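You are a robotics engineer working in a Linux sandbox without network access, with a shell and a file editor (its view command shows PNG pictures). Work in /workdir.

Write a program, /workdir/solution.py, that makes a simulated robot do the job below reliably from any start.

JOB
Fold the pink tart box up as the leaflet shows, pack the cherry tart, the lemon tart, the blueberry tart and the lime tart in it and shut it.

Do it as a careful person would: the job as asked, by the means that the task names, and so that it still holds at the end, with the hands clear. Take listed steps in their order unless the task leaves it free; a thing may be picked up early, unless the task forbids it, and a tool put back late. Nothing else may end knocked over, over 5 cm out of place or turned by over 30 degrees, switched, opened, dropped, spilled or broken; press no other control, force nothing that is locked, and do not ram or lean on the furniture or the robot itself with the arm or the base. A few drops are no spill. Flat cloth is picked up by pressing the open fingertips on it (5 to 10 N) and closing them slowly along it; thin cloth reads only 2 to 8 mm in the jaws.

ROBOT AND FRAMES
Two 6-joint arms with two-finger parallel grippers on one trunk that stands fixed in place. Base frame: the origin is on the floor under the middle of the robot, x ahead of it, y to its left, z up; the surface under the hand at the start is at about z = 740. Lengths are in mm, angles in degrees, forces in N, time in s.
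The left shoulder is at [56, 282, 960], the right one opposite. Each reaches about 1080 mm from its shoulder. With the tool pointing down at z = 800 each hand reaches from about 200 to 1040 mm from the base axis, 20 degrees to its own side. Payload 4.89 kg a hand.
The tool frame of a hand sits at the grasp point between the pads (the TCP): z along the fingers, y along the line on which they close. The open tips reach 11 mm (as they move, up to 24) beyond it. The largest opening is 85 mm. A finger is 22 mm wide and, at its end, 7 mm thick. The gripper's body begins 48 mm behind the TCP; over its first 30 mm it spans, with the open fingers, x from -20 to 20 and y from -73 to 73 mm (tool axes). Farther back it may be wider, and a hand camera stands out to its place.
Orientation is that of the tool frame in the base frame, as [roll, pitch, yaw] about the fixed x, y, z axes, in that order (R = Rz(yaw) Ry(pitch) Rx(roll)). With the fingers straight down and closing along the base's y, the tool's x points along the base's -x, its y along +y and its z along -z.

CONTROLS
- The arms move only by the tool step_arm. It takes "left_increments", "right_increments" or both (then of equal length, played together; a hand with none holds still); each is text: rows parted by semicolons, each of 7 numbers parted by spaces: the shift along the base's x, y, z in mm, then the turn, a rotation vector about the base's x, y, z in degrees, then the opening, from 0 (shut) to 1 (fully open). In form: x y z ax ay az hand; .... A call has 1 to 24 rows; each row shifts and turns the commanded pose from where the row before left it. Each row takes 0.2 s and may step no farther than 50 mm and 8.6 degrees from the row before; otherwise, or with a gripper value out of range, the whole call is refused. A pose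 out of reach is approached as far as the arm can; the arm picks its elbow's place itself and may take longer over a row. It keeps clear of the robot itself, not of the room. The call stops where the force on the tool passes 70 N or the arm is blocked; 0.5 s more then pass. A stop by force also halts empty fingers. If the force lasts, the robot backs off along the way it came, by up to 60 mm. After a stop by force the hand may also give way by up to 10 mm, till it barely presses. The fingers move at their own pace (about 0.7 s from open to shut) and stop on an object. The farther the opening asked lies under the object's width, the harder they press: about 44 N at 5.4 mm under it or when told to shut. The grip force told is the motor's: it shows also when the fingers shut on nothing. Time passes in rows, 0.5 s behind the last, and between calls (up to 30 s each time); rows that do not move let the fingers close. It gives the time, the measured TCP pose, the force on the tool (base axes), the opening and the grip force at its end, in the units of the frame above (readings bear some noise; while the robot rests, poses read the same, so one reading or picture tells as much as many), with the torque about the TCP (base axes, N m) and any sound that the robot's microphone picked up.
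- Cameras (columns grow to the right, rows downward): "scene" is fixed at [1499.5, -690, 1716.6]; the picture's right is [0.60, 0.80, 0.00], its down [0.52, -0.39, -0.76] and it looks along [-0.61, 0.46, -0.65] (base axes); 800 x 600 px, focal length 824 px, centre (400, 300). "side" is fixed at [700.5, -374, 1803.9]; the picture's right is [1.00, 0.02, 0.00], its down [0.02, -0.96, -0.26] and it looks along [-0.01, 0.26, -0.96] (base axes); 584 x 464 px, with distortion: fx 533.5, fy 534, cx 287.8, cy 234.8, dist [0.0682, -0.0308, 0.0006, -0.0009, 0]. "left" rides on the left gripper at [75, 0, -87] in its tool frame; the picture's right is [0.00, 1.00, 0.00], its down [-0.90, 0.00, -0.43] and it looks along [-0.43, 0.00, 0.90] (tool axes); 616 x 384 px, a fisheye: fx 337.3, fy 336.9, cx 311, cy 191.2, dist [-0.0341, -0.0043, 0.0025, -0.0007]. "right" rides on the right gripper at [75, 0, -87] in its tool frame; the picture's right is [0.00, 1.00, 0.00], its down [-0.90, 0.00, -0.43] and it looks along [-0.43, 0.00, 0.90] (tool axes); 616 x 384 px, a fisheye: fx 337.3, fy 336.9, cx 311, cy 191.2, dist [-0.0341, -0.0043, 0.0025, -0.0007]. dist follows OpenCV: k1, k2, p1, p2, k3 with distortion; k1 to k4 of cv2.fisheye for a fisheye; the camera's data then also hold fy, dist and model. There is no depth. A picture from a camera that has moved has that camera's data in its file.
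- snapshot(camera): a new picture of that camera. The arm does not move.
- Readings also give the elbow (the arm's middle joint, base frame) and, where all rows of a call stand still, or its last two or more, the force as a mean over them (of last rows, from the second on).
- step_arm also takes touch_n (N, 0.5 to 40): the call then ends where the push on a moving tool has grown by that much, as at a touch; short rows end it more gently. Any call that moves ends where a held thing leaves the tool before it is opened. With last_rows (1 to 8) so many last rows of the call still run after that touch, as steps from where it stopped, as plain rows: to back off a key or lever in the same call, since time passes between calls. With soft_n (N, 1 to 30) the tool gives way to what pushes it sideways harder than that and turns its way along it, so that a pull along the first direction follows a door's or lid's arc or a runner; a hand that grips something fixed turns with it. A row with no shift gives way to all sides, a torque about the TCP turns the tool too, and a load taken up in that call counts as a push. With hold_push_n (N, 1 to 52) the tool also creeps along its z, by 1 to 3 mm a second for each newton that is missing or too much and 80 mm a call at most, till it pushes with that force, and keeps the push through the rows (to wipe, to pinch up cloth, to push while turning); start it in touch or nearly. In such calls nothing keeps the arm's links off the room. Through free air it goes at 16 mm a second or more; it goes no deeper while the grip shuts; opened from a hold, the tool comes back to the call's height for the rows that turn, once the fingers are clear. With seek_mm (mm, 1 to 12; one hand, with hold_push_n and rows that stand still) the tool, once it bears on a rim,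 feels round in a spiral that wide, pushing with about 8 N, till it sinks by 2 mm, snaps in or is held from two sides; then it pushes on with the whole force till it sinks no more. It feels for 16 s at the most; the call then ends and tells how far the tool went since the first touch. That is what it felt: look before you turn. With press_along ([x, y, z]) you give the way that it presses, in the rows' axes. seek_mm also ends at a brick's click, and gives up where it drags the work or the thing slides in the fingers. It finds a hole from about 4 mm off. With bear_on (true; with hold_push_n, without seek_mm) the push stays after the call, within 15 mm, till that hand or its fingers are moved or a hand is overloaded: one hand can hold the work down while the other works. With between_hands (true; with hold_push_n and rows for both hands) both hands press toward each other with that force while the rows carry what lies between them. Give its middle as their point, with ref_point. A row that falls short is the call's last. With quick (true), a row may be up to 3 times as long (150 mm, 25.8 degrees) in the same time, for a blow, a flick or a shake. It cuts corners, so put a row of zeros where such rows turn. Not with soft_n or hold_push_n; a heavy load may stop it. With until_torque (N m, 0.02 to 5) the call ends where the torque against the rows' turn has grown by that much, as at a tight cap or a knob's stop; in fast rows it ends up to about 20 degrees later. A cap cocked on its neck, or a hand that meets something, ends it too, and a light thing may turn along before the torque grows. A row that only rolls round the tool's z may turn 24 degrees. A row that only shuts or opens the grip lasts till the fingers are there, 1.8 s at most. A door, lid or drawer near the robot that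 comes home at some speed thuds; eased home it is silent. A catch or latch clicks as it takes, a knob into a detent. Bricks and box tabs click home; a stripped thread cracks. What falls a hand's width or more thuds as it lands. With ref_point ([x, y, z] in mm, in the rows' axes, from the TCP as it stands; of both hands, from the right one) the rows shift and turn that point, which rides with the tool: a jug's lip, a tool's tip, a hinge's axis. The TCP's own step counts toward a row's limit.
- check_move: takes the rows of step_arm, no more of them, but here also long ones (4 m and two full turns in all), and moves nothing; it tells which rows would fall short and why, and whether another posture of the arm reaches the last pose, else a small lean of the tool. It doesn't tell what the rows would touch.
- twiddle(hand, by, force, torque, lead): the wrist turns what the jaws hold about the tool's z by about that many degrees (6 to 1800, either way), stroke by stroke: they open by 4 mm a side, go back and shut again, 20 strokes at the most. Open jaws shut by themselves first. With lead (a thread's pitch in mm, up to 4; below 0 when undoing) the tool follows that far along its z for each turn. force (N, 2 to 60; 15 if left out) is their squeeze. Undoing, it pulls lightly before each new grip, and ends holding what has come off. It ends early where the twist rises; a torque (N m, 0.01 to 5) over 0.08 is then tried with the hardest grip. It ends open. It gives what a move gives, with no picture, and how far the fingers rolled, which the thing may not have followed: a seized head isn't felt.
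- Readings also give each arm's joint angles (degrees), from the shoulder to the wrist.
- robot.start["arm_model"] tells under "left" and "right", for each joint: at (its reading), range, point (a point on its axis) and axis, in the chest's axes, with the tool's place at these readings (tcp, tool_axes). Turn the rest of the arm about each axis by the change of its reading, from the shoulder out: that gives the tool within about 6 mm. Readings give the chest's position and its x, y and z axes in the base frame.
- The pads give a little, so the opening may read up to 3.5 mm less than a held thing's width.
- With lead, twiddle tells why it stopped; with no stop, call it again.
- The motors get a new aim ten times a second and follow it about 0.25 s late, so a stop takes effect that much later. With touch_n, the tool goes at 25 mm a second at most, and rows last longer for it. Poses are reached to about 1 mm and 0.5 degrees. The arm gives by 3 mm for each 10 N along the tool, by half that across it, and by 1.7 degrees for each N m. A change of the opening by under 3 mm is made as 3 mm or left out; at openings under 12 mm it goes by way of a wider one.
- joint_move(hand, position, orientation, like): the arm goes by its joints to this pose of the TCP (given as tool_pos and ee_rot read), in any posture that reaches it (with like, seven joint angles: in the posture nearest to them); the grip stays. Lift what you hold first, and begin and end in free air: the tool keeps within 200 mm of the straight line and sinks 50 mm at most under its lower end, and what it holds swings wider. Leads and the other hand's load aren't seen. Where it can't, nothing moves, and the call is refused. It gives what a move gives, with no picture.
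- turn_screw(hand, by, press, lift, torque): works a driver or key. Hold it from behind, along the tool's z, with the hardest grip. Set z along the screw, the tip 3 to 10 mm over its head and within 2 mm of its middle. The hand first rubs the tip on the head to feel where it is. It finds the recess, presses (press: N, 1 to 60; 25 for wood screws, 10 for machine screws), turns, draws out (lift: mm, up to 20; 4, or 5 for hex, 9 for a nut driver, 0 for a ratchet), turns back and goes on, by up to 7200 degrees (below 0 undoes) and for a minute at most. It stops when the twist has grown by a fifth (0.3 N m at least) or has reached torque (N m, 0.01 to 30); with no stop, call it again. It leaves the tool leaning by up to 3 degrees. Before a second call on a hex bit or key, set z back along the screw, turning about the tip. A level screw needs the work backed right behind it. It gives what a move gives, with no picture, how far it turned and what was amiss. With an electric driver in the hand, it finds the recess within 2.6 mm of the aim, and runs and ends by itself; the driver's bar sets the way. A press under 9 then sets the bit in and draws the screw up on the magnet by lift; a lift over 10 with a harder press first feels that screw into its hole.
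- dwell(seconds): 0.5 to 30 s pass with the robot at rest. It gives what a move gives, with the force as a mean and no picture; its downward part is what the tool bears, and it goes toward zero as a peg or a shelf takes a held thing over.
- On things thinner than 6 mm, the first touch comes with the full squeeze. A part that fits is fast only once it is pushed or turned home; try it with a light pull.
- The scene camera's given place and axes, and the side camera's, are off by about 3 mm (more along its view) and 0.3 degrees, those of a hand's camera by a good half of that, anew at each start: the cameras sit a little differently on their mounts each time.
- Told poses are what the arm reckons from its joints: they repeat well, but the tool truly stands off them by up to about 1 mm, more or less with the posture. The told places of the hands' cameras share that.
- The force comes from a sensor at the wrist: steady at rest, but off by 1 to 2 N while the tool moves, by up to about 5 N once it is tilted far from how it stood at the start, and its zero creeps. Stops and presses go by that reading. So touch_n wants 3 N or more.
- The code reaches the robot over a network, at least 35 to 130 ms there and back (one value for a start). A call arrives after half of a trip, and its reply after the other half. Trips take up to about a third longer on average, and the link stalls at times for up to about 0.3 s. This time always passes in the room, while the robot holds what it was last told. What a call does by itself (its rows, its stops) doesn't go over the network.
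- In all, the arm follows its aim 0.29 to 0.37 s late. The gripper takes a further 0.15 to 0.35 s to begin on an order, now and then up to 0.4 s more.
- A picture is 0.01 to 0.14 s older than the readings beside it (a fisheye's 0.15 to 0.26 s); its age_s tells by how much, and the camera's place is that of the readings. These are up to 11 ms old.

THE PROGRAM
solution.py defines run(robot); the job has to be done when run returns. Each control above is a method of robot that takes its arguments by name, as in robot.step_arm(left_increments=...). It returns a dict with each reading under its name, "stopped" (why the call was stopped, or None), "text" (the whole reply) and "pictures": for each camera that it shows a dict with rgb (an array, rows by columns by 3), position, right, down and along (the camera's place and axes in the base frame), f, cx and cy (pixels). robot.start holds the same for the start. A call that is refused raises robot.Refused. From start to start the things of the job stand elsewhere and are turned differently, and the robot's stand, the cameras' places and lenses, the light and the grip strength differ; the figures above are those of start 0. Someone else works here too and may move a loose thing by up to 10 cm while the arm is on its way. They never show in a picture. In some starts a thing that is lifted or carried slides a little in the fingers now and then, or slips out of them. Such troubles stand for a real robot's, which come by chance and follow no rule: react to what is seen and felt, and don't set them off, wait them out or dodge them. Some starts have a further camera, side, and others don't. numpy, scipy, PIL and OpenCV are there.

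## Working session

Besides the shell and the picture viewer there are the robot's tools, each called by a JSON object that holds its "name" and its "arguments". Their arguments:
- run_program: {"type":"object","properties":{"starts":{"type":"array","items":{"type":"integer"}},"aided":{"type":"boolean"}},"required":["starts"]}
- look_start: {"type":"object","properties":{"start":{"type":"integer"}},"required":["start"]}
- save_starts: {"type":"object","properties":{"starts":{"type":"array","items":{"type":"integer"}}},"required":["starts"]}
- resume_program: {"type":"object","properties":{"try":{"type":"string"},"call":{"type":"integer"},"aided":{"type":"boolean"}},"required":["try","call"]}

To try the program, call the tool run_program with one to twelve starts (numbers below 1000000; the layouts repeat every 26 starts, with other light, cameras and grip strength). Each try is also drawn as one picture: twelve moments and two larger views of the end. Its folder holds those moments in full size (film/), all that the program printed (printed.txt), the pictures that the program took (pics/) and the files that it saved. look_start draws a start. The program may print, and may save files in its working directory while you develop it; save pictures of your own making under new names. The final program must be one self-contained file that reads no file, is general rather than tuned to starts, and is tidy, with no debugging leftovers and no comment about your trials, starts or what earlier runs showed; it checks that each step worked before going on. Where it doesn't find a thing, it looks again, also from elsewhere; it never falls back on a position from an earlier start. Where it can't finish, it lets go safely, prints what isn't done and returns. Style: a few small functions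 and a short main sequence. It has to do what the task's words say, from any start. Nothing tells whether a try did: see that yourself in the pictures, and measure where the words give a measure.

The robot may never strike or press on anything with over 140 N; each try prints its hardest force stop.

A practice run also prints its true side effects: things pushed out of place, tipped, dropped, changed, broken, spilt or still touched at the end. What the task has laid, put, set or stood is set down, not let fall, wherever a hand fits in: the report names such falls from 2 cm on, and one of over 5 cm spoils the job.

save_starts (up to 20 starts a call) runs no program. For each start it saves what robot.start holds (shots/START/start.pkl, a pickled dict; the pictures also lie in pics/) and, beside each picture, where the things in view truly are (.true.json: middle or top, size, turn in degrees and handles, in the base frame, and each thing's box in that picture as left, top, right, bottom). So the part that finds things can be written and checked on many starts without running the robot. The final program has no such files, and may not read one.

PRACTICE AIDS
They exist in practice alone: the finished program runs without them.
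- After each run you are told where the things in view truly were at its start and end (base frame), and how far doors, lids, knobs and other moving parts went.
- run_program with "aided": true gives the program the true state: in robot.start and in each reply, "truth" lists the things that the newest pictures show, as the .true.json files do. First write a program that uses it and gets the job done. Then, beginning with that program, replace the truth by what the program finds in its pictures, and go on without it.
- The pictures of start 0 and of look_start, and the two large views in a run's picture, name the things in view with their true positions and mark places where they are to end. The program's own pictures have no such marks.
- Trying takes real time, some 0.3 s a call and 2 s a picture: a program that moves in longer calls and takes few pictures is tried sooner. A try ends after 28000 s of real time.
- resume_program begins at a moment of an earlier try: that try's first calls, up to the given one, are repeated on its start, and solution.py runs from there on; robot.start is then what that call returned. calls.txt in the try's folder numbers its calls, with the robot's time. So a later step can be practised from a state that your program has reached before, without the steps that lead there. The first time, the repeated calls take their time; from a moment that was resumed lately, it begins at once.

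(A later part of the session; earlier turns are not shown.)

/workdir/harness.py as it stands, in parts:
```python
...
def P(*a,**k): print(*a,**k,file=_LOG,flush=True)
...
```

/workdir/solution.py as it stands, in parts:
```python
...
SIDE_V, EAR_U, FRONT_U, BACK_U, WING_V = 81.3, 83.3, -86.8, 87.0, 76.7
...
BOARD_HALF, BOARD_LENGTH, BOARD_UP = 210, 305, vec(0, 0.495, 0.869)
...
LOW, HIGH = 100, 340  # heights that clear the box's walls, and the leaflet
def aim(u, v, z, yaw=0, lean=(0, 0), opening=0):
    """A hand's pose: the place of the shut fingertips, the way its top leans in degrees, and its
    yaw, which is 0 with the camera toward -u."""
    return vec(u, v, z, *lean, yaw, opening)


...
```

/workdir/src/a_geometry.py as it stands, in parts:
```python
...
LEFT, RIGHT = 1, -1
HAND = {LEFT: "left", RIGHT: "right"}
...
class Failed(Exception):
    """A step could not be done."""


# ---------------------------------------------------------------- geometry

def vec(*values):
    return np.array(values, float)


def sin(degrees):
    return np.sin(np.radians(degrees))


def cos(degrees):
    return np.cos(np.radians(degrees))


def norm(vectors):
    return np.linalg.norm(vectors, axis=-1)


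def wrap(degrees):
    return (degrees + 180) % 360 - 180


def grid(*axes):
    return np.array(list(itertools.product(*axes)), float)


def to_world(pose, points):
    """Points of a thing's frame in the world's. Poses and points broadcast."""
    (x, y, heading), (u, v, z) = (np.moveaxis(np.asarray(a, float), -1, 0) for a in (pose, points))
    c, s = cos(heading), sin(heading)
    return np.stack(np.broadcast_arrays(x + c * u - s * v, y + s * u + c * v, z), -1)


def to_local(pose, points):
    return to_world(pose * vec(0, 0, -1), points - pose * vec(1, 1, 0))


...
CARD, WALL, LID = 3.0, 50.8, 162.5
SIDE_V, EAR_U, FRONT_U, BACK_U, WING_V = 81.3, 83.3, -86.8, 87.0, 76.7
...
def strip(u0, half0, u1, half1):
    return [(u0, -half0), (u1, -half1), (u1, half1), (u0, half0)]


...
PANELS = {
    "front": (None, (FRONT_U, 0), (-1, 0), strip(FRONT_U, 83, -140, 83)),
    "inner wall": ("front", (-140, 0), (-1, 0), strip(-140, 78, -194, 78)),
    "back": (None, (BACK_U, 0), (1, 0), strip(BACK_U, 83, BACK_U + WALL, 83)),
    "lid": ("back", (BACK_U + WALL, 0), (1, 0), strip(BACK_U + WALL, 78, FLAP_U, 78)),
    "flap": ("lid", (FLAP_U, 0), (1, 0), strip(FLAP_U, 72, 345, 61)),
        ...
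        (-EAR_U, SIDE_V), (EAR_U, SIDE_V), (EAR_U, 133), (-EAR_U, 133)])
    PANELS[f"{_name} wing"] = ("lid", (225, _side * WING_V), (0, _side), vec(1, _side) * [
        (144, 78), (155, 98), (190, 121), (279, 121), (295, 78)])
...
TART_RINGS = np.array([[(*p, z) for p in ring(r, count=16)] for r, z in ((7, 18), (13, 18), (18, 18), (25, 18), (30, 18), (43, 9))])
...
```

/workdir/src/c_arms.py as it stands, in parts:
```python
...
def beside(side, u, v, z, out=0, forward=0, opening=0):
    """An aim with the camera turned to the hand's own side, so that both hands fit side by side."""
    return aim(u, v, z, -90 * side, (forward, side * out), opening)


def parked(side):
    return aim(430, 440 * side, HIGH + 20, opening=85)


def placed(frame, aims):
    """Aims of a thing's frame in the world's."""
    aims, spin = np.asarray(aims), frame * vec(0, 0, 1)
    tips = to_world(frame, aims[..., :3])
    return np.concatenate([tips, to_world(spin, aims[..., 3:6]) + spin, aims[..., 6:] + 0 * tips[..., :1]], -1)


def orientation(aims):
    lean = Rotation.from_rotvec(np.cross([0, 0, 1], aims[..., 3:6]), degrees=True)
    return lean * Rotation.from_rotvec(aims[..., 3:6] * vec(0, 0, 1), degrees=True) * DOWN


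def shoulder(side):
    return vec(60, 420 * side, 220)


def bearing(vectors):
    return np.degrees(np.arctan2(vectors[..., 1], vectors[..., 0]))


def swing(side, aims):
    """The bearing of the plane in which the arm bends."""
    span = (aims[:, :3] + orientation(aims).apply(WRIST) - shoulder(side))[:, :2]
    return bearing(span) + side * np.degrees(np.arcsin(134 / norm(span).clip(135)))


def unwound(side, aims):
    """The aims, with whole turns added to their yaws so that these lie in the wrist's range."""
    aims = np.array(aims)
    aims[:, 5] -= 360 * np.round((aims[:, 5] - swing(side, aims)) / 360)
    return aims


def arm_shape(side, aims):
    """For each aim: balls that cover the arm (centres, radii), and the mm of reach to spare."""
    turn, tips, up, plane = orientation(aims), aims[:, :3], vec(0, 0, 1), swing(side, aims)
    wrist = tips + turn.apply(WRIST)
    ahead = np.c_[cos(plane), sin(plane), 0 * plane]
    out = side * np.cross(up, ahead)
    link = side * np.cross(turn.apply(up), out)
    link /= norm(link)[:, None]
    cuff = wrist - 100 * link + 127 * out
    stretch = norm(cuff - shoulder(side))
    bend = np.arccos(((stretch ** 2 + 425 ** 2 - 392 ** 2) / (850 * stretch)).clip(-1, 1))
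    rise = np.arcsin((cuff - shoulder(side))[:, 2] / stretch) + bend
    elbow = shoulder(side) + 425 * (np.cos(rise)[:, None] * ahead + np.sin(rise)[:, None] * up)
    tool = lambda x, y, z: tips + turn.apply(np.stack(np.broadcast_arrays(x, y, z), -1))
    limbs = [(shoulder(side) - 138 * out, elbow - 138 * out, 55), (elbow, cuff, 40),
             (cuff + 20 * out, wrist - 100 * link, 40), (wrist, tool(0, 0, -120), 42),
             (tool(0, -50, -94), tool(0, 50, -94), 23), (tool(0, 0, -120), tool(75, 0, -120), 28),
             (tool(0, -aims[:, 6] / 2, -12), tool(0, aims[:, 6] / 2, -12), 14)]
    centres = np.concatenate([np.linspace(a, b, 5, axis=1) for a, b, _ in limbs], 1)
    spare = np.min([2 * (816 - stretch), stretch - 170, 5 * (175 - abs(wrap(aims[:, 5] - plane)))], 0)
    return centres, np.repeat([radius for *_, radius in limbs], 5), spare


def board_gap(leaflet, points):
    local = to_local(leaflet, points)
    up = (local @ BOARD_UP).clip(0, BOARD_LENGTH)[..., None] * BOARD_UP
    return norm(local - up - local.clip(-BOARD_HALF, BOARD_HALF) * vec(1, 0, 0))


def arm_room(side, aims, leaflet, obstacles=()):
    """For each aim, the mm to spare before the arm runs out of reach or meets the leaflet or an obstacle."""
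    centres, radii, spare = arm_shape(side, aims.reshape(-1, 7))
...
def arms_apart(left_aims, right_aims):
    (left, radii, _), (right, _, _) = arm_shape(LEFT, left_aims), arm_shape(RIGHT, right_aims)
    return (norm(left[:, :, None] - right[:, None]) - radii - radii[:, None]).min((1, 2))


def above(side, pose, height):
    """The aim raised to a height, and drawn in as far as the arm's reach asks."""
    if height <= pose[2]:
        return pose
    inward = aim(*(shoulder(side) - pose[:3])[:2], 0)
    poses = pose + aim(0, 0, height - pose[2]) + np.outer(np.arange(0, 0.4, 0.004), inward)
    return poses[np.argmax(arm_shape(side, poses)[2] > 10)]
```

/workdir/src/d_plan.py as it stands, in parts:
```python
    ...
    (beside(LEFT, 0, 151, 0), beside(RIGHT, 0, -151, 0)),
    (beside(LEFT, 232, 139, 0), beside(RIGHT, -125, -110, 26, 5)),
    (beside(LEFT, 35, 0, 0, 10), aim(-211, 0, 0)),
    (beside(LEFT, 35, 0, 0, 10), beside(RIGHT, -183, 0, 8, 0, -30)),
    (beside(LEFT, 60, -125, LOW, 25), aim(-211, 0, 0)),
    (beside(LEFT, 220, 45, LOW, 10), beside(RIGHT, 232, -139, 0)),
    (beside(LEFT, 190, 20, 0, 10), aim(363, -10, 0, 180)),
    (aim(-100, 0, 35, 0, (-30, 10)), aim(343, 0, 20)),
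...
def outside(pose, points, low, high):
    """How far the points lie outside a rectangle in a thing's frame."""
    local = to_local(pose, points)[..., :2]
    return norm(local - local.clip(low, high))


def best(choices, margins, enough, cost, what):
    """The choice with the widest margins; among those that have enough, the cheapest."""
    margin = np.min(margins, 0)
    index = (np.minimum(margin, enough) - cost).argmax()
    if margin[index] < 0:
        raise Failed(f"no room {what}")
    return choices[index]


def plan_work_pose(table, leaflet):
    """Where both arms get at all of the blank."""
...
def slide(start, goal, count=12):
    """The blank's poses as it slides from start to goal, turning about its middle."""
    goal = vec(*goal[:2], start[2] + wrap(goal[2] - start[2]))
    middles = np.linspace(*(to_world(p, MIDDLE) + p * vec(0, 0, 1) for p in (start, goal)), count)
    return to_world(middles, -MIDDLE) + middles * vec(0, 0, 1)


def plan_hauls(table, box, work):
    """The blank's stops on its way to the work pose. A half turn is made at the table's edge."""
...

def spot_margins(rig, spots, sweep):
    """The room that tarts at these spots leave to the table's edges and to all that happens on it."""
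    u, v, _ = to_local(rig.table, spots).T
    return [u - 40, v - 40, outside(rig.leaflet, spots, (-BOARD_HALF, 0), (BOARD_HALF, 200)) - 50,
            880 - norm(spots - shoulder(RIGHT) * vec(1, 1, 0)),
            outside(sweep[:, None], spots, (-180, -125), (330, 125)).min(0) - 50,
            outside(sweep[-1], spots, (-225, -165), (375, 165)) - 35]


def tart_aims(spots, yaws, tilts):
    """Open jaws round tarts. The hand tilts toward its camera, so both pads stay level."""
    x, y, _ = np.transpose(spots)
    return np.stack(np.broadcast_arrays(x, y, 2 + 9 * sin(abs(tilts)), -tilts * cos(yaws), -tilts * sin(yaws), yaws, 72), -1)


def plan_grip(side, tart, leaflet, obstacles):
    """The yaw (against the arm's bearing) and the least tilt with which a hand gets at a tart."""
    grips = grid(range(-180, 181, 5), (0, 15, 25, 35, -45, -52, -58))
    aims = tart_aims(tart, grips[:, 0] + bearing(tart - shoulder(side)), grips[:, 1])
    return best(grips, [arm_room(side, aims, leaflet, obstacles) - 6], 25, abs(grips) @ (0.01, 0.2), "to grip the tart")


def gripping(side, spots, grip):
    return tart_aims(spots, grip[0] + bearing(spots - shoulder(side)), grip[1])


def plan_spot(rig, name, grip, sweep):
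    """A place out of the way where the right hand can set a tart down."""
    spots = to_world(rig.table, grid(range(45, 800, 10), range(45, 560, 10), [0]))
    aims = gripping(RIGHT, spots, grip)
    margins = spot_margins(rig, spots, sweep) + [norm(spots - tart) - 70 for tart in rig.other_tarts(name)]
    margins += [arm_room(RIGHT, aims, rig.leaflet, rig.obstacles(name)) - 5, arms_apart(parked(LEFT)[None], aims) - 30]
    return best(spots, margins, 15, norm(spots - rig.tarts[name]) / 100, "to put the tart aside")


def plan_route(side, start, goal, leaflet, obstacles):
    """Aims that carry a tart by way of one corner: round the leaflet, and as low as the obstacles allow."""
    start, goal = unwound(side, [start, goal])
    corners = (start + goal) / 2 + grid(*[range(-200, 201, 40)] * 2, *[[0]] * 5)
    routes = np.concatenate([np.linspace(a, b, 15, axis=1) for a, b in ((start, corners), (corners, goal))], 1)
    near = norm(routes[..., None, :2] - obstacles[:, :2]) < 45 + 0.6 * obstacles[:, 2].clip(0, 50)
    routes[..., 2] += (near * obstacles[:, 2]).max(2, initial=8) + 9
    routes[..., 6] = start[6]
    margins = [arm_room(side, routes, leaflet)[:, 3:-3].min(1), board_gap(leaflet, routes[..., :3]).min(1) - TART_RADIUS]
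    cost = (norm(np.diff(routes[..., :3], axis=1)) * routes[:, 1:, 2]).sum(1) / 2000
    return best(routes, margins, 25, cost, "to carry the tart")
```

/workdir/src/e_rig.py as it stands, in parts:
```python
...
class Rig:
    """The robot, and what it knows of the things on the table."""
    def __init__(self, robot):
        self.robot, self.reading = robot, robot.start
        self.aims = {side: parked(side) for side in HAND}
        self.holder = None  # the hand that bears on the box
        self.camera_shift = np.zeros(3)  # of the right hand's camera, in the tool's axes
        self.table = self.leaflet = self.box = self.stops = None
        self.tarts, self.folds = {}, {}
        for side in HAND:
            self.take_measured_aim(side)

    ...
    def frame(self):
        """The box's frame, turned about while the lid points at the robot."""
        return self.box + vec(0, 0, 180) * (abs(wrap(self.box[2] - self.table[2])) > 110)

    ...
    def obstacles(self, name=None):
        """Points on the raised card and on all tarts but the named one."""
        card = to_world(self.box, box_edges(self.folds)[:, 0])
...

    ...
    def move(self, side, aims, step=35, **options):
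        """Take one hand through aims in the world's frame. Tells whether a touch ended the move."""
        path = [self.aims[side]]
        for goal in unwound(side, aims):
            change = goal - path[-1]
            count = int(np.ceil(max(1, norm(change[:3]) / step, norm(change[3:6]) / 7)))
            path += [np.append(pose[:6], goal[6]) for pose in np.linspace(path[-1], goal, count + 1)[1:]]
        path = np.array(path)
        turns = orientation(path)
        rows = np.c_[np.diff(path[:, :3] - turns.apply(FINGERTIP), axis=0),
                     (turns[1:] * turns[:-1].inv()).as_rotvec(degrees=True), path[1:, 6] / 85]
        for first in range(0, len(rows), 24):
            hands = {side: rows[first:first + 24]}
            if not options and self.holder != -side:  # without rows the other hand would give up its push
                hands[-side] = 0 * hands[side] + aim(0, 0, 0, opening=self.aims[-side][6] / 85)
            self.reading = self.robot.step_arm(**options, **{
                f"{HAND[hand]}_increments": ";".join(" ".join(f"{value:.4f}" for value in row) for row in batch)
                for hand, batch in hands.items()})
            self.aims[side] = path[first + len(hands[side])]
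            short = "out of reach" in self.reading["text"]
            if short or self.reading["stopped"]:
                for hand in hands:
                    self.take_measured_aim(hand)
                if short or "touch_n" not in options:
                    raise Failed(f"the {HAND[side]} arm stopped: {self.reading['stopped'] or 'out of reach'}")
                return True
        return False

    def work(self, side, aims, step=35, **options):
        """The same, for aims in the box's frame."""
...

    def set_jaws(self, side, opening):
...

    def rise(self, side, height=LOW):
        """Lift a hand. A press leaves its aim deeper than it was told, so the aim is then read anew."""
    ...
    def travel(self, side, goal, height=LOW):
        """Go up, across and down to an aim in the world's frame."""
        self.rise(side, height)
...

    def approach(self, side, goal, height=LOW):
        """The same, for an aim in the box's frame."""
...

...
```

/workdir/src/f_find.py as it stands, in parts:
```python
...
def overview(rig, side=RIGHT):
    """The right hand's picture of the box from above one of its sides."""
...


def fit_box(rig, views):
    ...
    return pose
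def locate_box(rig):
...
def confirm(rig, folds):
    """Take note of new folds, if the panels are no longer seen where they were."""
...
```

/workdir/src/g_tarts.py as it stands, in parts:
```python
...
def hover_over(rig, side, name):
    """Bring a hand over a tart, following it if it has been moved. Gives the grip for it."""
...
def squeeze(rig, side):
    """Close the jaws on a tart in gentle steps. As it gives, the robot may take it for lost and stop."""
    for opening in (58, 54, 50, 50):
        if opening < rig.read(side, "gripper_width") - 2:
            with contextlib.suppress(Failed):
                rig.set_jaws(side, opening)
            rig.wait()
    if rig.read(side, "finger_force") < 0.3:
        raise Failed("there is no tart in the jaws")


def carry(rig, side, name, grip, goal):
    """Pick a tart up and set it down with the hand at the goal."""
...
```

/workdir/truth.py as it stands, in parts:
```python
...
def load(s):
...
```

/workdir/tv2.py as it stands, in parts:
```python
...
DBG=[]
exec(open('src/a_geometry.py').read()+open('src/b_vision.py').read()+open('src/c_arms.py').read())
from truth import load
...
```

```bash
cd /workdir && python3 - <<'E'
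def sub(f,a,b):
    s=open('src/'+f).read(); assert a in s,(f,a); open('src/'+f,'w').write(s.replace(a,b))
sub('a_geometry.py','''    """A step could not be done."""
''','''    """A step could not be done."""


class Slipped(Failed):
    """A move ended because the jaws seemed to lose what they held."""
''')
sub('g_tarts.py','suppress(Failed)','suppress(Slipped)')
sub('e_rig.py','''            short = "out of reach" in self.reading["text"]
            if short or self.reading["stopped"]:
                for hand in hands:
                    self.take_measured_aim(hand)
                if short or "touch_n" not in options:
                    raise Failed(f"the {HAND[side]} arm stopped: {self.reading['stopped'] or 'out of reach'}")
                return True
''','''            self.clicks += str(self.reading.get("heard")).count("click")
            why = self.reading["stopped"]
            if why or "out of reach" in self.reading["text"]:
                for hand in hands:
                    self.take_measured_aim(hand)
                if why and "touch_n" in options:
                    return True
                kind = Slipped if "left the tool" in str(why) else Failed
                raise kind(f"the {HAND[side]} arm {why or 'is out of reach'}")
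''')
sub('e_rig.py','self.tarts, self.folds = {}, {}','self.tarts, self.folds, self.clicks = {}, {}, 0')
E
cat > src/h_fold.py <<'E'


# ---------------------------------------------------------------- folding

FINGER = 11  # half a finger's width


def bear_on(rig, side, pose, force=45):
    rig.approach(side, pose)
    rig.holder = side
    rig.work(side, [pose - aim(creep, 0, 0) for creep in (0, 0, 0, 1, 2, 3, 3, 3, 3)],
             hold_push_n=force, bear_on=True, press_along=[0, 0, -1])


def hold(rig, side, u, v=40, opening=85):
    """Find the box and hold it down with one hand, while the other stands by."""
    locate_box(rig)
    pose = plan_hold(rig, side, u, v, opening)
    standby = above(-side, placed(rig.frame, beside(-side, u, -150 * side, 0)), 140)
    for hand in (RIGHT, LEFT):
        if hand == side:
            bear_on(rig, hand, pose)
        else:
            rig.travel(hand, standby)
    seen = fit_box(rig, rig.look(HAND[-side]))
    P('hold', pose.round(), 'seen', to_local(rig.box, seen)[:2].round(1), (seen - rig.box)[2].round(1))
    if norm(seen - rig.box) > 12:
        raise Failed("the box has moved")


def feel_edge(rig, side, at, length):
    """Set shut fingers on the table by a panel's free edge, and correct the box's place by feeling that edge.
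    at(r, z) is the aim with the fingers' side r from the crease. Gives the table's height."""
    out = (at(1, 0) - at(0, 0))[:3]
    rig.approach(side, at(length + 10, 7))
    idle = rig.force(side)
    floor = rig.tip(side)[2] + 0.2 if rig.work(side, [at(length + 10, -8)], 1.5, touch_n=3) else 0.3
    if floor > 2.3:
        raise Failed("the fingers came down on the card")
    for _ in range(4):
        rig.work(side, [at(length + 3, floor + 0.3)] + [at(length - 4, floor)] * 3, 4)
        gap = (to_local(rig.frame, rig.tip(side)) - at(length - 0.5, 0)[:3]) @ out
        rig.box = to_world(rig.frame, gap * out + vec(0, 0, rig.box[2]))
        P('edge', round(gap, 1), 'floor', round(floor, 1))
        if (rig.force(side) - idle) @ out > 3:
            return floor
    raise Failed("the card's edge was not felt")


def pry(rig, side, at, radius, floor, angle):
    """Press on a panel's edge and draw it up by friction."""
    angles = [0, 0, *np.linspace(0, angle, 2 + angle // 5), angle, angle]
    rig.work(side, [at(radius * cos(a), floor + radius * sin(a)) for a in angles], 8)


def crease(rig, side, name, angle, yaw):
    """Bend a flat panel to an angle. It springs back to about half of that."""
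    _, hinge, out, corners = PANELS[name]
    length = ((corners - vec(*hinge)) @ out).max()
    at = lambda r, z: aim(*hinge + vec(*out) * (r + FINGER), z, yaw)
    floor = feel_edge(rig, side, at, length)
    pry(rig, side, at, length - 7.5, floor, 42)
    z = max(floor, -0.5) + CARD / 2
    rig.work(side, [at(length + gap, z + up) for gap, up in ((9, 26), (9, 7), (9, 0), (5, 0), (2, 0))], 8)
    idle = rig.force(side)
    rig.work(side, [at((length - 1) * cos(a) + 1.5 * sin(a), z + (length - 1) * (sin(a) - sin(14)))
                    for a in np.linspace(14, 90, 12)])
    if (rig.force(side) - idle)[:2] @ out < 1:
        raise Failed(f"the fingers slid off the {name}")
    r = 0.77 * length
    over = [at(r * cos(a) + 1.5 * sin(a), z + r * sin(a) - 1.5 * cos(a)) for a in np.arange(angle, 90, -11)]
    rig.work(side, over[::-1] + over[:1] * 2)
    rig.work(side, [pose + aim(0, 0, 1.5) for pose in over[::2]] + [at(30, r), at(38, 60), at(38, LOW)], 12)


def fold_side(rig, side):
    name = f"{HAND[side if rig.frame[2] == rig.box[2] else -side]} side"
    if name not in rig.folds:
        hold(rig, -side, 0)
        crease(rig, side, f"{HAND[side]} side", 152, -90 * side)
        confirm(rig, {name: 74})


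def haul(rig):
    """Take the blank by its raised side and slide it to where it is folded."""
    wall = LEFT if "left side" in rig.folds else RIGHT
    locate_box(rig)
    while rig.stops:
        paths = placed(slide(rig.box, rig.stops[0]), [[aim(0, wall * SIDE_V, 22, yaw)] for yaw in (0, 180)])
        path = best(paths, [arm_room(RIGHT, paths, rig.leaflet).min(1)], 100, 0, "to slide the blank")
        rig.travel(RIGHT, path[0] + aim(*to_world(rig.box * vec(0, 0, 1), [0, 6 * wall, 0]), opening=45))
        rig.set_jaws(RIGHT, 0)
        rig.wait()
        if rig.read(RIGHT, "gripper_width") < 1:
            raise Failed("the side wall is not in the jaws")
        rig.move(RIGHT, path, 12)
        rig.set_jaws(RIGHT, 45)
        expected, rig.box = rig.box, rig.stops[0]
        locate_box(rig)
        if norm((rig.box - rig.stops[0]) * vec(1, 1, 3)) > 15:
            raise Failed("the blank has slid astray")
        rig.stops.pop(0)


def bend_ear(rig, side, end, first, last, wall):
    """Sweep the front (end -1) or back ear of a side wall inward, from one angle to another."""
    up, inward, lengthwise = vec(0, side * cos(wall), sin(wall)), vec(0, -side * sin(wall), cos(wall)), vec(end, 0, 0)

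    def at(angle, height=26):
        along, behind = cos(angle) * lengthwise + sin(angle) * inward, sin(angle) * lengthwise - cos(angle) * inward
        finger = CARD / 2 + FINGER * abs(cos(angle)) + 7 * abs(sin(angle))
        return beside(side, *vec(end * EAR_U, side * SIDE_V, CARD / 2) + height * up + 38 * along + finger * behind, 5)

    rig.approach(side, at(first))
    rig.work(side, [at(a) for a in np.linspace(first, last, 18)])
    rig.work(side, [at(a) for a in np.linspace(last, 60, 6)] + [at(60, LOW)])


def nudge_side(rig, hand, side, u):
    """Push a side wall upright from outside."""
    out, v = (0, 92) if hand == side else (25, 98)
    rig.approach(hand, beside(hand, u, 125 * side, 40, out))
    rig.work(hand, [beside(hand, u, v * side, 40, out)] * 4 + [beside(hand, u, (v + 18) * side, z, out) for z in (42, LOW)], 8)


def fold_ears(rig, side):
    hold(rig, -side, 0)
    for end in (1, -1):
        bend_ear(rig, side, end, -35, 158, 85)
    nudge_side(rig, side, side, 0)
    confirm(rig, {f"{HAND[side]} {end} ear": 76 for end in ("front", "back")})


def raise_front(rig):
    """Pry the inner wall's edge up, get under it and push the front wall upright."""
    length = 55.5
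    at = lambda r, z: aim(FRONT_U - WALL - r - FINGER, 0, z)
    floor = feel_edge(rig, RIGHT, at, length)
    for bite, angle in ((5, 10), (3.5, 78)):
        pry(rig, RIGHT, at, length - bite, floor, angle)
        rig.work(RIGHT, [at(length * cos(a) + 6, floor + length * sin(a)) for a in np.linspace(angle, 0, 4)[:-1]]
                 + [at(length + 7, floor + z) for z in (3, 0.3)], 8)
    way = lambda angle: vec(-cos(angle), 0, sin(angle))
    under = lambda point, lean: beside(RIGHT, *point + 5.5 * way(-lean), 0, -lean)
    card = lambda wall, bend, r: vec(FRONT_U, 0, CARD / 2) + WALL * way(wall) + r * way(wall + bend) + 2 * way(wall + bend - 90)
    rig.work(RIGHT, [at(length + 10, 8), under(vec(-200, 0, 20), 0), under(vec(-178, 0, 10), 30)], 12)
    rig.work(RIGHT, [under(card(0, bend, 55) - 27 * way(60), 30) for bend in (40, 50, 60)], 6)
    rig.work(RIGHT, [under(card(wall, 60, 28), 30 - wall / 3) for wall in np.linspace(10, 91, 9)], 8)
    rig.work(RIGHT, [beside(RIGHT, -68, 0, 62, 0, -8)] * 3, 4)
    if rig.force(RIGHT)[2] < 6:
        raise Failed("the front wall is not under the fingers")


def lock_front(rig):
    """Roll the inner wall over the ears, push its foot to the slots and press its tabs home."""
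    roll = [(-66, 57, 0), (-63, 52, 0), (-61, 47, 0), (-60, 42, 0), (-59, 36, 3), (-59, 31, 6), (-60, 27, 9),
            (-60, 22, 12), (-58, 15, 15), (-56, 8, 18), (-74, 8, 18)]
    rig.clicks = 0
    rig.work(RIGHT, [beside(RIGHT, u, 0, z, lean / 2, lean) for u, z, lean in roll for _ in range(2)], 4)
    for u in range(-77, -96, -3):
        if rig.force(RIGHT)[0] < 33:
            rig.work(RIGHT, [beside(RIGHT, u, 0, 8, 9, 18)] * 2)
    rig.work(RIGHT, [beside(RIGHT, -52, 0, 18, 6, 12), beside(RIGHT, -55, 0, 75), beside(RIGHT, -83, 0, 70)], 15)
    rig.work(RIGHT, [beside(RIGHT, -83, 0, 40)] * 3, 3)
    rig.rise(RIGHT)
    if rig.clicks < 2:
        raise Failed("the tabs did not click")


def fold_front(rig):
    hold(rig, LEFT, 25, 25)
    raise_front(rig)
    for side in (LEFT, RIGHT):  # lets the ears spring back against the front wall
        nudge_side(rig, LEFT, side, 60)
    bear_on(rig, LEFT, beside(LEFT, 60, 5, 12, 15, 10), 50)
    lock_front(rig)
    rig.folds.update({f"{hand} {part}": 90 for hand in HAND.values() for part in ("side", "front ear")})
    confirm(rig, {"front": 90, "inner wall": 180})


def fold_wing(rig, side):
    """Crease a wing, and the back ear once more, hard enough that both stay square."""
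    hold(rig, -side, 220)
    crease(rig, side, f"{HAND[side]} wing", 188, -90 * side)
    bend_ear(rig, side, 1, 50, 176, 89)
    rig.folds[f"{HAND[side]} back ear"] = 90
    confirm(rig, {f"{HAND[side]} wing": 92})


def fold_flap(rig):
    """Crease the flap only lightly: its spring holds the lid shut."""
    hold(rig, LEFT, 190, 20)
    crease(rig, RIGHT, "flap", 97, 180)
    confirm(rig, {"flap": 50})


def on_lid(back, lid, along, off, v=0):
    """The point that lies along the lid from its crease and off its inner face, for these two angles."""
    slope = back + lid
    return vec(BACK_U + WALL * cos(back) + along * cos(slope) - off * sin(slope), v,
               CARD / 2 + WALL * sin(back) + along * sin(slope) + off * cos(slope))


def raise_back(rig):
    """Crease the back wall by lifting the lid by a wing."""
    at = lambda angle, off=16, opening=0: aim(*on_lid(angle, 0, 85, off, -76), 0, (25 - angle, 0), opening)
    hold(rig, LEFT, -20, 25, 0)
    rig.approach(RIGHT, at(0, opening=30))
    rig.work(RIGHT, [at(0)] * 6 + [at(a) for a in range(5, 91, 5)])
    rig.work(RIGHT, [at(a) for a in range(90, 49, -8)] + [at(50, opening=30)] * 5 + [at(50, 80, 30)])
    confirm(rig, {"back": 28})


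def pack(rig, name, u, v):
    locate_box(rig)
    grip = hover_over(rig, RIGHT, name)
    place = to_world(rig.box, [u, v, 0])
    goals = tart_aims(place, rig.box[2] + bearing(vec(u, v)) + vec(0, 180), grip[1]) + aim(0, 0, CARD, opening=-10)
    turn = abs(wrap(goals[:, 5] - grip[0] - bearing(place - shoulder(RIGHT))))
    carry(rig, RIGHT, name, grip, goals[turn.argmin()])
    del rig.tarts[name]


def shut(rig):
    """Sweep the lid over with the right hand, while the left backs the box and then tucks the flap in."""
    locate_box(rig)
    behind = lambda angle, gap=0: aim(*on_lid(angle, 0, LID, 0) + vec(FINGER + 1.5 + gap, 0, -26))
    before = lambda u, z, lean: aim(u - FINGER * cos(lean), 0, z, 0, (-lean, max(lean - 20, 0)))

    def on_top(angle, along, up=0):
        k = np.clip((angle - 35) / 30, 0, 1)
        return aim(*on_lid(90, angle, along, -CARD / 2) + vec(8 - 5 * k, 0, up - 2 * k), 90 * k, (0, -10 * k))

    rig.approach(RIGHT, behind(12, 35), 190)
    rig.work(RIGHT, [behind(12, 10)])
    rig.approach(LEFT, before(-97, 35, 30))
    rig.work(LEFT, [before(-91, 35, 30)])
    rig.work(RIGHT, [behind(a) for a in range(14, 90, 5)])
    rig.work(RIGHT, [on_top(a, np.interp(a, (30, 45, 65), (136, 100, 45))) for a in range(4, 70, 5)])
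    rig.work(LEFT, [before(-125, 40, 30), before(-125, 60, 8)])
    rig.work(LEFT, [before(-73, 60, 8)] * 3, 4)
    rig.work(RIGHT, [on_top(76, 45)] * 3, 2)
    rig.work(LEFT, [before(-73, 57, 25)] * 2, 2)
    rig.work(RIGHT, [on_top(88, 45)] * 3, 2)
    rig.work(LEFT, [before(-110, 64, 25), before(-140, LOW, 25)], 15)
    rig.work(RIGHT, [on_top(88, 45, 25), on_top(88, 140, 20)])
    rig.work(RIGHT, [on_top(90, 140, -10)], 3, touch_n=5)
    confirm(rig, {"back": 90, "lid": 90, "flap": 90})
E
cat > src/i_main.py <<'E'


# ---------------------------------------------------------------- the job

PLACES = {"cherry": (-31, -33), "lemon": (35, -33), "blueberry": (35, 33), "lime": (-31, 33)}
STEPS = [(survey,), *[(put_aside, name) for name in PLACES], (fold_side, RIGHT), (haul,), (true_up,),
         *[(put_aside, name) for name in PLACES], (fold_side, RIGHT), (fold_side, LEFT),
         (fold_ears, LEFT), (fold_ears, RIGHT), (fold_front,), (fold_wing, RIGHT), (fold_wing, LEFT), (fold_flap,),
         (raise_back,), *[(pack, name, *place) for name, place in PLACES.items()], (shut,)]


def let_go(rig):
    """Set down what a hand holds, and lift both hands off."""
    for side in HAND:
        pose = rig.aims[side]
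        if side != rig.holder and rig.read(side, "gripper_width") > 1 and pose[6] < 60:
            if rig.read(side, "finger_force") > 0.3 and pose[6] > 45:
                rig.move(side, [pose - aim(0, 0, pose[2] - 2)], 6, touch_n=3)
            rig.set_jaws(side, max(pose[6] + 14, 40))
        rig.rise(side)


def attempt(rig, step, *arguments):
    """Do a step, beginning it anew when it fails. Tells whether it is done."""
    for _ in range(4):
        try:
            step(rig, *arguments)
            return True
        except (Failed, rig.robot.Refused) as why:
            print(f"{step.__name__}: {why}")
            with contextlib.suppress(Failed, rig.robot.Refused):
                let_go(rig)
    return False


def run(robot):
    rig, steps = Rig(robot), list(STEPS)
    while steps and attempt(rig, *steps[0]):
        steps.pop(0)
    attempt(rig, Rig.park, LEFT, RIGHT)
    if steps:
        print("Not done:", ", ".join(step.__name__ for step, *_ in steps))
E
python3 - <<'E'
f='/workdir/src/d_plan.py'; s=open(f).read()
s=s.replace('''def spot_margins(''','''def plan_hold(rig, side, u, v, opening):
    """How a hand leans to hold the box down, clear of the leaflet and of the other arm."""
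    leans = grid(range(-20, 31, 5), range(-30, 16, 5))
    poses = np.array([beside(side, u, v * side, -1 if opening else 12, *lean, opening) for lean in leans])
    aims = placed(rig.frame, poses)
    margins = [arm_room(side, aims + aim(0, 0, z), rig.leaflet) for z in (-10, 30)]
    for v_other in (58, 151):
        other = placed(rig.frame, [beside(-side, u, -side * v_other, 20)])
        margins.append(arms_apart(*(aims, other)[::side]) + 10)
    return best(poses, margins, 20, abs(leans - (10, 0)) @ (0.2, 0.3), "to hold the box")


def spot_margins(''')
open(f,'w').write(s)
E
cat > dry.py <<'E'
"""offline dry run: ideal robot, truth instead of vision; reports the least margins per step"""
import pickle,sys,glob,traceback
from multiprocessing import Pool
TR={}; P=lambda *a,**k:0
exec(''.join(open(f).read() for f in sorted(glob.glob('src/*.py'))))
L=pickle.load(open('layouts.pkl','rb'))
class R: Refused=KeyError; start={}
class Dry(Rig):
    def take_measured_aim(s,side): pass
    def tip(s,side): return s.aims[side][:3].copy()
    def wait(s,*a): pass
    def look(s,*c): return []
    def read(s,side,w): return max(s.aims[side][6],3) if w=='gripper_width' else 1
    def force(s,side):
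        f=sys._getframe(1); s.clicks=2
        return vec(*f.f_locals['out'][:2],0)*5*('idle' in f.f_locals) if 'out' in f.f_locals else vec(0,0,10)
    def move(s,side,aims,step=35,**o):
        path=[s.aims[side]]
        for g in unwound(side,aims):
            c=g-path[-1]; path+=list(np.linspace(path[-1],g,2+int(max(norm(c[:3])/30,norm(c[3:6])/7)))[1:])
        path=np.array(path); s.aims[side]=path[-1]; fn=[f.name for f in traceback.extract_stack() if f.name not in('move','work','approach')][-2:]
        c,r,sp=arm_shape(side,path); ob=s.obstacles(s.cur) if s.tartstep or fn[-1]=='travel' and s.tartstep else np.concatenate([t+TART_RINGS[4] for t in s.tarts.values()]+[np.zeros((1,3))-999])
        for k,m in (('reach',sp.min()),('leaf',(board_gap(s.leaflet,c)-r).min()),('arms',arms_apart(*(path,s.aims[-side][None])[::side]).min()),('obst',(KDTree(ob).query(c)[0]-r).min())):
            key=(s.step,k)
            if m<s.M.get(key,(99,))[0]: s.M[key]=(m,HAND[side][0],fn[-1] if fn[-1] not in('travel','rise') else '/'.join(fn))
        return False
def go(n):
    tb,b,l,T=L[n]; g=globals(); rig=Dry(R); rig.M={}; out=[]
    rig.table,rig.box,rig.leaflet,rig.tarts=tb,b.copy(),l,dict(T); rig.stops=plan_hauls(tb,b,plan_work_pose(tb,l))
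    g['fit_box']=lambda rig,v:rig.box.copy(); g['tarts_in']=lambda v,s,names:dict(rig.tarts); g['fit_leaflet']=lambda rig,*a:rig.leaflet
    def conf(rig,f): overview(rig); rig.folds.update(f)
    def fe(rig,side,at,length): rig.approach(side,at(length+10,0)); return 0
    g['confirm']=conf; g['feel_edge']=fe
    for st,*a in STEPS[1:]:
        rig.step=st.__name__+''.join(str(x)[:3] for x in a[:1]); rig.cur=a[0] if a else None; rig.tartstep=rig.cur in PLACES
        try:
            if st is true_up: overview(rig,LEFT)
            else: st(rig,*a)
        except Failed as e:
            out.append(f'FAIL {rig.step} {e}')
            if rig.tartstep: rig.tarts[a[0]]=to_world(tb,[60,560,0])
    return n,out,rig.M
if __name__=='__main__':
    lim=dict(reach=4,leaf=8,arms=float(sys.argv[1]),obst=2); agg={}
    for n,out,M in Pool(4).map(go,[int(x) for x in sys.argv[2:]] or range(26)):
        if out: print(n,*out)
        for (st,k),(m,h,fn) in M.items():
            if m<lim[k]: agg.setdefault((k,st,h,fn),[]).append((round(m),n))
    for k,v in sorted(agg.items()): print(*k,len(v),*['%d:%d'%x[::-1] for x in sorted(v)[:7]])
E
nproc; time OMP_NUM_THREADS=1 python3 dry.py 5
```

```text
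2
0 FAIL put_asideblu no room to grip the tart
2 FAIL put_asideblu no room to grip the tart
5 FAIL put_asidelim no room to grip the tart
8 FAIL put_asideblu no room to carry the tart
20 FAIL put_asideblu no room to carry the tart
23 FAIL put_asidelim no room to carry the tart
25 FAIL put_asidelim no room to grip the tart
arms fold_flap l park/travel 2 20:-3 13:2
arms fold_front l nudge_side/travel 18 4:-22 14:-22 2:-18 16:-18 24:-18 7:-16 0:-15
arms fold_front l travel/rise 7 5:-4 11:-4 12:-4 13:-4 20:-4 22:-4 25:-4
arms fold_front r raise_front 1 15:-36
arms packlim r hover_over/travel 1 5:-8
arms shut l park/travel 6 25:-5 11:-4 12:-3 20:-2 22:-2 10:4
leaf fold_ears1 l bend_ear/travel 1 12:4
leaf fold_side-1 r overview/travel 1 14:3
leaf fold_wing1 l crease 1 12:-21
leaf packblu r hover_over/travel 1 20:-1
leaf packlem r hover_over/travel 1 14:2
leaf packlim r hover_over/travel 1 10:6
leaf put_asideblu r carry 1 1:6
leaf put_asidelem r carry/rise 1 14:2
leaf put_asidelim r hover_over/travel 1 5:-3
obst packblu r carry 4 16:-18 6:-14 24:-9 17:-1
obst packlim r carry 1 2:-8
reach fold_wing1 l crease 1 12:2
real	0m45.203s
user	1m13.802s
sys	0m9.012s
```

```bash
cd /workdir && grep -n "def mutual" -A12 kin.py; grep -n "def caps" -A14 kin.py; cat > t3.py <<'E'
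from dry import *
N='upper fore w1 wrist body cam fing'.split()
def det(l,r):
    (a,ra,_),(b,_,_)=arm_shape(LEFT,l[None]),arm_shape(RIGHT,r[None]); d=norm(a[0][:,None]-b[0])-ra-ra[:,None]; i,j=np.unravel_index(d.argmin(),d.shape); return '%d(%s-%s)'%(d.min(),N[i//5],N[j//5])
W={n:plan_work_pose(L[n][0],L[n][2]) for n in (0,2,4,5,12,14,15,20)}; W['dev']=L[13][1]
def show(t,l,r): print(t,*[det(placed(w,l),placed(w,r)) for w in W.values()])
if __name__=='__main__':
  A=beside(RIGHT,-68,0,62,0,-8)
  for v,o in ((110,0),(50,6),(0,12),(-60,18),(-125,25)): show(v,beside(LEFT,60,v,100,o),A)
  show('far',beside(LEFT,60,-125,40,25),A)
  for z in (0,60,100): show('hold',beside(LEFT,25,25,z,10,0,85),A)
  for r in (aim(-211,0,0),beside(RIGHT,-183,0,8,0,-30),beside(RIGHT,-105,0,70,0,-10)): show('raise',beside(LEFT,25,25,0,10,0,85),r)
  for r in (beside(RIGHT,-56,0,8,9,18),beside(RIGHT,-55,0,75)): show('lock',beside(LEFT,60,5,3,15,10),r)
  show('devlock',beside(LEFT,35,45,3,10,0),beside(RIGHT,-56,-3,8,8,18))
E
python3 t3.py
```

```text
29:def mutual(a,b):
30-    t=np.linspace(0,1,15)[:,None]; best=(1e9,)
31-    for i,(p,q,r) in enumerate(a):
32-        for j,(p2,q2,r2) in enumerate(b):
33-            d=np.linalg.norm((p+(q-p)*t)[:,None]-(p2+(q2-p2)*t)[None],axis=2).min()-r-r2
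34-            best=min(best,(round(d),i,j))
35-    return best
110 68(w1-wrist) 59(w1-wrist) 47(w1-wrist) 75(body-body) 75(body-body) 45(w1-wrist) 31(w1-wrist) 75(body-body) 75(body-body)
50 33(body-body) 33(body-body) 26(w1-wrist) 33(body-body) 33(body-body) 24(w1-wrist) 13(w1-wrist) 33(body-body) 33(body-body)
0 8(body-body) 8(body-body) 8(body-body) 8(body-body) 8(body-body) 8(body-body) 2(w1-wrist) 8(body-body) 8(body-body)
-60 7(w1-wrist) 2(w1-wrist) -6(w1-wrist) 12(body-body) 12(body-body) -7(w1-wrist) -7(w1-wrist) 12(body-body) 12(body-body)
-125 -5(w1-wrist) -10(w1-wrist) -15(w1-wrist) 5(w1-wrist) 6(w1-wrist) -15(w1-wrist) -16(w1-wrist) 11(w1-wrist) 7(w1-wrist)
far -14(w1-wrist) -18(w1-wrist) -21(w1-wrist) -3(w1-wrist) -3(w1-wrist) -21(w1-wrist) -24(w1-wrist) 2(w1-wrist) -1(w1-wrist)
hold 12(wrist-body) 8(w1-wrist) -7(w1-wrist) 12(wrist-body) 12(wrist-body) -10(w1-wrist) -29(w1-wrist) 12(wrist-body) 12(wrist-body)
hold -3(body-body) -3(body-body) -4(w1-wrist) -3(body-body) -3(body-body) -7(w1-wrist) -25(w1-wrist) -3(body-body) -3(body-body)
hold 5(body-body) 5(body-body) 3(w1-wrist) 5(body-body) 5(body-body) 1(w1-wrist) -12(w1-wrist) 5(body-body) 5(body-body)
raise 88(w1-wrist) 80(w1-wrist) 71(w1-wrist) 99(w1-wrist) 103(w1-wrist) 70(w1-wrist) 64(w1-wrist) 109(w1-wrist) 104(w1-wrist)
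raise 122(body-body) 122(body-body) 120(w1-w1) 122(body-body) 122(body-body) 83(w1-w1) 72(w1-w1) 122(body-body) 122(body-body)
raise 35(w1-wrist) 26(w1-wrist) 13(w1-wrist) 46(wrist-body) 46(wrist-body) 11(w1-wrist) 0(w1-wrist) 46(wrist-body) 46(wrist-body)
lock 2(body-body) 2(body-body) 2(body-body) 2(body-body) 2(body-body) 2(body-body) 2(body-body) 2(body-body) 2(body-body)
lock 33(w1-wrist) 25(w1-wrist) 14(w1-wrist) 35(body-body) 35(body-body) 12(w1-wrist) 1(w1-wrist) 35(body-body) 35(body-body)
devlock 16(wrist-wrist) 16(wrist-wrist) 16(wrist-wrist) 16(wrist-wrist) 16(wrist-wrist) 16(wrist-wrist) 16(wrist-wrist) 16(wrist-wrist) 16(wrist-wrist)
```

```bash
cd /workdir && cat > ed.py <<'E'
def sub(f,a,b):
    import glob
    f=glob.glob('/workdir/src/%s*.py'%f)[0]; s=open(f).read(); assert a in s,(f,a); open(f,'w').write(s.replace(a,b))
def func(f,name,new):
    """replace a top-level function"""
    import glob,re
    f=glob.glob('/workdir/src/%s*.py'%f)[0]; s=open(f).read(); i=s.index('def %s('%name); m=re.search(r'\n\n\n\S|\n*\Z',s[i:])
    open(f,'w').write(s[:i]+new.strip('\n')+s[i+m.start():])
E
python3 - <<'E'
from ed import *
func('c','board_gap','''
def board_gap(leaflet, points):
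    """The distance to the leaflet's board and the space under it."""
    local = to_local(leaflet, points)
    local[..., 2] = np.maximum(local[..., 2], (local[..., 1] / BOARD_UP[1]).clip(0, BOARD_LENGTH) * BOARD_UP[2])
    up = (local @ BOARD_UP).clip(0, BOARD_LENGTH)[..., None] * BOARD_UP
    return norm(local - up - local.clip(-BOARD_HALF, BOARD_HALF) * vec(1, 0, 0))
''')
sub('d',"(np.minimum(margin, enough) - cost).argmax()","np.where(margin < 0, -np.inf, np.minimum(margin, enough) - cost).argmax()")
sub('d',"(0.01, 0.2)","(0.01, 0.4)")
sub('d',"""    margins += [arm_room(RIGHT, aims, rig.leaflet, rig.obstacles(name)) - 5, arms_apart(parked(LEFT)[None], aims) - 30]
""","""    margins += [arm_room(RIGHT, aims, rig.leaflet, rig.obstacles(name)) - 5, arms_apart(parked(LEFT)[None], aims) - 30,
                arm_room(RIGHT, gripping(RIGHT, spots, (0, 0)), rig.leaflet) - 6]
""")
func('d','plan_hold','''
def plan_hold(rig, side, pose):
    """A holding hand's pose, leant as far as it takes to clear the leaflet and the other arm."""
    leans = grid(*[[0]] * 3, range(-30, 16, 5), range(-25, 26, 5), [0], [0])
    aims = placed(rig.frame, pose + leans)
    margins = [arm_room(side, aims + aim(0, 0, z), rig.leaflet) for z in (-10, 30)]
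    for v in (58, 151):
        other = placed(rig.frame, [beside(-side, pose[0], -side * v, 20)])
        margins.append(arms_apart(*(aims, other)[::side]) + 10)
    return best(pose + leans, margins, 20, abs(leans).sum(1) / 4, "to hold the box")
''')
sub('d','''    (beside(LEFT, 232, 139, 0), beside(RIGHT, -125, -110, 26, 5)),
    (beside(LEFT, 35, 0, 0, 10), aim(-211, 0, 0)),
    (beside(LEFT, 35, 0, 0, 10), beside(RIGHT, -183, 0, 8, 0, -30)),
    (beside(LEFT, 60, -125, LOW, 25), aim(-211, 0, 0)),
    (beside(LEFT, 220, 45, LOW, 10), beside(RIGHT, 232, -139, 0)),
''','''    (beside(LEFT, 215, 142, 0), beside(RIGHT, -125, -110, 26, 5)),
    (beside(LEFT, 215, 54, 0), beside(RIGHT, 215, -142, 0)),
    (beside(LEFT, 60, 5, 0, 15, 10), beside(RIGHT, -183, 0, 8, 0, -30)),
    (beside(LEFT, 60, -125, 40, 25, 7), aim(-214, 0, 0)),
    (beside(LEFT, 60, -125, LOW, 25, 7), aim(-214, 0, 0)),
''')
sub('a','(225, _side * WING_V)','(215, _side * WING_V)')
sub('h','''def hold(rig, side, u, v=40, opening=85):
    """Find the box and hold it down with one hand, while the other stands by."""
    locate_box(rig)
    pose = plan_hold(rig, side, u, v, opening)
    standby = above(-side, placed(rig.frame, beside(-side, u, -150 * side, 0)), 140)
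''','''def spread(side, u, v=40):
    """Wide open fingertips just over the card."""
    return beside(side, u, v * side, -1, 10, opening=85)


def hold(rig, side, pose):
    """Find the box and hold it down with one hand, while the other stands by."""
    locate_box(rig)
    pose = plan_hold(rig, side, pose)
    standby = above(-side, placed(rig.frame, beside(-side, pose[0], -140 * side, 0)), 140)
''')
sub('h','hold(rig, -side, 0)','hold(rig, -side, spread(-side, 0))')
sub('h','hold(rig, -side, 220)','hold(rig, -side, spread(-side, 210))')
sub('h','hold(rig, LEFT, 190, 20)','hold(rig, LEFT, spread(LEFT, 190, 25))')
sub('h','hold(rig, LEFT, -20, 25, 0)','hold(rig, LEFT, beside(LEFT, -20, 25, 12, 10))')
sub('h','    hold(rig, LEFT, 25, 25)\n','    backing = beside(LEFT, 60, 5, 12, 15, 10)\n    hold(rig, LEFT, backing)\n')
sub('h','bear_on(rig, LEFT, beside(LEFT, 60, 5, 12, 15, 10), 50)','bear_on(rig, LEFT, backing, 50)')
sub('h','''    crease(rig, RIGHT, "flap", 97, 180)
''','''    crease(rig, RIGHT, "flap", 97, 180)
    rig.approach(RIGHT, beside(RIGHT, 250, -140, LOW))
''')
sub('h','before(-140, LOW, 25)], 15)','before(-150, 130, 25) + aim(0, 60, 0)], 20)')
func('h','nudge_side','''
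def nudge_side(rig, hand, side, u):
    """Push a side wall upright from outside."""
    out, inner = (0, 92) if hand == side else (25, 98)
    at = lambda v, z=40: beside(hand, u, v * side, z, out, 7)
    rig.approach(hand, at(125))
    rig.work(hand, [at(inner)] * 4 + [at(inner + 18)], 8)
    rig.rise(hand)
''')
E
OMP_NUM_THREADS=1 python3 dry.py 3
```

```text
0 FAIL put_asideblu no room to grip the tart
1 FAIL put_asideblu no room to carry the tart
2 FAIL put_asideblu no room to grip the tart
5 FAIL put_asidelim no room to grip the tart
25 FAIL put_asidelim no room to grip the tart
arms fold_front r lock_front 26 15:-5 0:-4 1:-4 2:-4 3:-4 4:-4 5:-4
arms shut l shut/travel 3 11:-3 25:-3 20:3
leaf fold_ears1 l bend_ear/travel 1 12:-2
leaf put_asidelim r hover_over/travel 1 5:2
obst packblu r carry 4 6:-14 24:-9 12:-8 14:-6
obst packlim r carry 3 16:-18 2:-8 14:-3
```

```bash
cd /workdir && python3 - <<'E'
from ed import *
sub('c','(tool(0, -50, -94), tool(0, 50, -94), 23)','(tool(0, -40 - jaw / 4, -94), tool(0, 40 + jaw / 4, -94), 23)')
sub('c','tool(0, -aims[:, 6] / 2, -12), tool(0, aims[:, 6] / 2, -12)','tool(0, -jaw, -12), tool(0, jaw, -12)')
sub('c','    turn, tips, up, plane = orientation(aims), aims[:, :3], vec(0, 0, 1), swing(side, aims)','    turn, tips, jaw, plane, up = orientation(aims), aims[:, :3], aims[:, 6] / 2, swing(side, aims), vec(0, 0, 1)')
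E
cat > t4.py <<'E'
import dry,sys,numpy as np
_b=dry.best
def best(c,m,e,cost,w):
    mm=np.min(m,0); i=np.where(mm<0,-1e4+mm*100,np.minimum(mm,e)-cost).argmax()
    if 'tart' in w or 'leaf' in w: print(w[3:8],(c[i] if c.ndim<3 else c[i][:,2].max()).round(),'%.0f/%d'%(mm[i],np.array(m)[:,i].argmin()),end='; ')
    return _b(c,m,e,cost,w)
dry.best=best
for n in sys.argv[1:]: print('\n',n,end=' '); dry.go(int(n))
E
python3 t4.py 1 6 16 14 | sed 's/\. */ /g'
```

```text
 1 grip  [0 0 ] 129/0; put t [254 56 0 ] 15/0; carry 19 0 148/0; grip  [-165 -58 ] 14/0; put t [395 275 0 ] 17/9; carry 27 0 -3/1; grip  [ 0 35 ] 43/0; put t [774 55 0 ] 15/5; carry 24 0 77/1; grip  [0 0 ] 68/0; carry 69 0 138/0; grip  [0 0 ] 218/0; carry 67 0 205/1; grip  [0 0 ] 154/0; carry 68 0 41/1; grip  [0 0 ] 51/0; carry 69 0 65/1; 
 6 grip  [0 0 ] 61/0; put t [340 191 0 ] 18/5; carry 29 0 153/0; grip  [0 0 ] 79/0; put t [260 251 0 ] 15/0; carry 19 0 236/0; grip  [-155 -45 ] 35/0; put t [ 890 -178 0 ] 15/3; carry 25 0 83/0; grip  [ 0 15 ] 49/0; put t [800 22 0 ] 15/5; carry 21 0 63/0; grip  [30 0 ] 26/0; carry 69 0 164/0; grip  [0 0 ] 224/0; carry 67 0 73/0; grip  [0 0 ] 75/0; carry 96 0 22/0; grip  [0 0 ] 47/0; carry 69 0 46/1; 
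 16 grip  [0 0 ] 20/0; put t [260 145 0 ] 15/0; carry 29 0 44/0; grip  [0 0 ] 48/0; put t [310 215 0 ] 16/6; carry 29 0 178/0; grip  [-165 -45 ] 28/0; put t [780 45 0 ] 17/5; carry 25 0 75/1; grip  [ 0 15 ] 119/0; put t [ 890 -185 0 ] 15/1; carry 21 0 138/0; grip  [0 0 ] 33/0; carry 69 0 191/0; grip  [0 0 ] 160/0; carry 67 0 54/1; grip  [0 0 ] 48/0; carry 67 0 69/0; grip  [0 0 ] 51/0; carry 69 0 33/1; 
 14 grip  [0 0 ] 33/0; put t [522 60 0 ] 15/5; carry 29 0 28/0; grip  [0 0 ] 96/0; put t [ 757 -668 0 ] 15/1; carry 19 0 114/1; grip  [ 0 25 ] 63/0; put t [ 919 -519 0 ] 15/3; carry 23 0 97/0; grip  [-10 0 ] 27/0; carry 69 0 50/0; grip  [0 0 ] 46/0; carry 67 0 84/0; grip  [0 0 ] 173/0; carry 127 0 120/0; grip  [0 0 ] 114/0; carry 119 0 119/0; 
```

```bash
cd /workdir && python3 - <<'E'
from ed import *
sub('d','norm(spots - rig.tarts[name]) / 100,','norm(spots - to_world(sweep[-1], [-100, 150, 0])) / 25,')
sub('d','range(-200, 201, 40)','range(-300, 301, 50)')
sub('d','arm_room(side, routes, leaflet)[:, 3:-3].min(1)','arm_room(side, routes, leaflet, obstacles)[:, 2:-2].min(1)')
sub('d','return best(routes, margins, 25,','return best(routes, margins, 15,')
E
OMP_NUM_THREADS=1 python3 dry.py 0;  python3 t4.py 14 15 | sed 's/\. */ /g'
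```

```text
0 FAIL put_asideblu no room to grip the tart
2 FAIL put_asideblu no room to grip the tart
5 FAIL put_asidelim no room to grip the tart
25 FAIL put_asidelim no room to grip the tart
arms fold_front r lock_front 1 15:-5
arms packlim r carry 2 20:-88 23:-54
arms put_asidelem r carry 1 5:-36
leaf fold_ears1 l bend_ear/travel 1 12:-2
obst packche r carry/rise 1 16:-8
reach packche r carry 1 16:-17

 14 grip  [0 0 ] 33/0; put t [515 67 0 ] 15/0; carry 19 0 29/0; grip  [0 0 ] 121/0; put t [571 124 0 ] 7/11; carry 29 0 16/0; grip  [ 0 25 ] 63/0; put t [ 841 -328 0 ] 15/5; carry 23 0 52/1; grip  [0 0 ] 27/0; carry 69 0 11/0; grip  [-50 0 ] 27/0; carry 67 0 10/0; grip  [0 0 ] 173/0; carry 84 0 11/0; grip  [0 0 ] 34/0; carry 151 0 10/1; 
 15 grip  [0 0 ] 236/0; put t [676 155 0 ] 19/5; carry 19 0 28/0; grip  [ 0 25 ] 30/0; put t [ 909 -277 0 ] 20/3; carry 23 0 51/0; grip  [15 0 ] 25/0; carry 69 0 11/0; grip  [0 0 ] 105/0; carry 68 0 11/0; grip  [0 0 ] 120/0; carry 84 0 11/0; grip  [0 0 ] 64/0; carry 69 0 10/0; 
```

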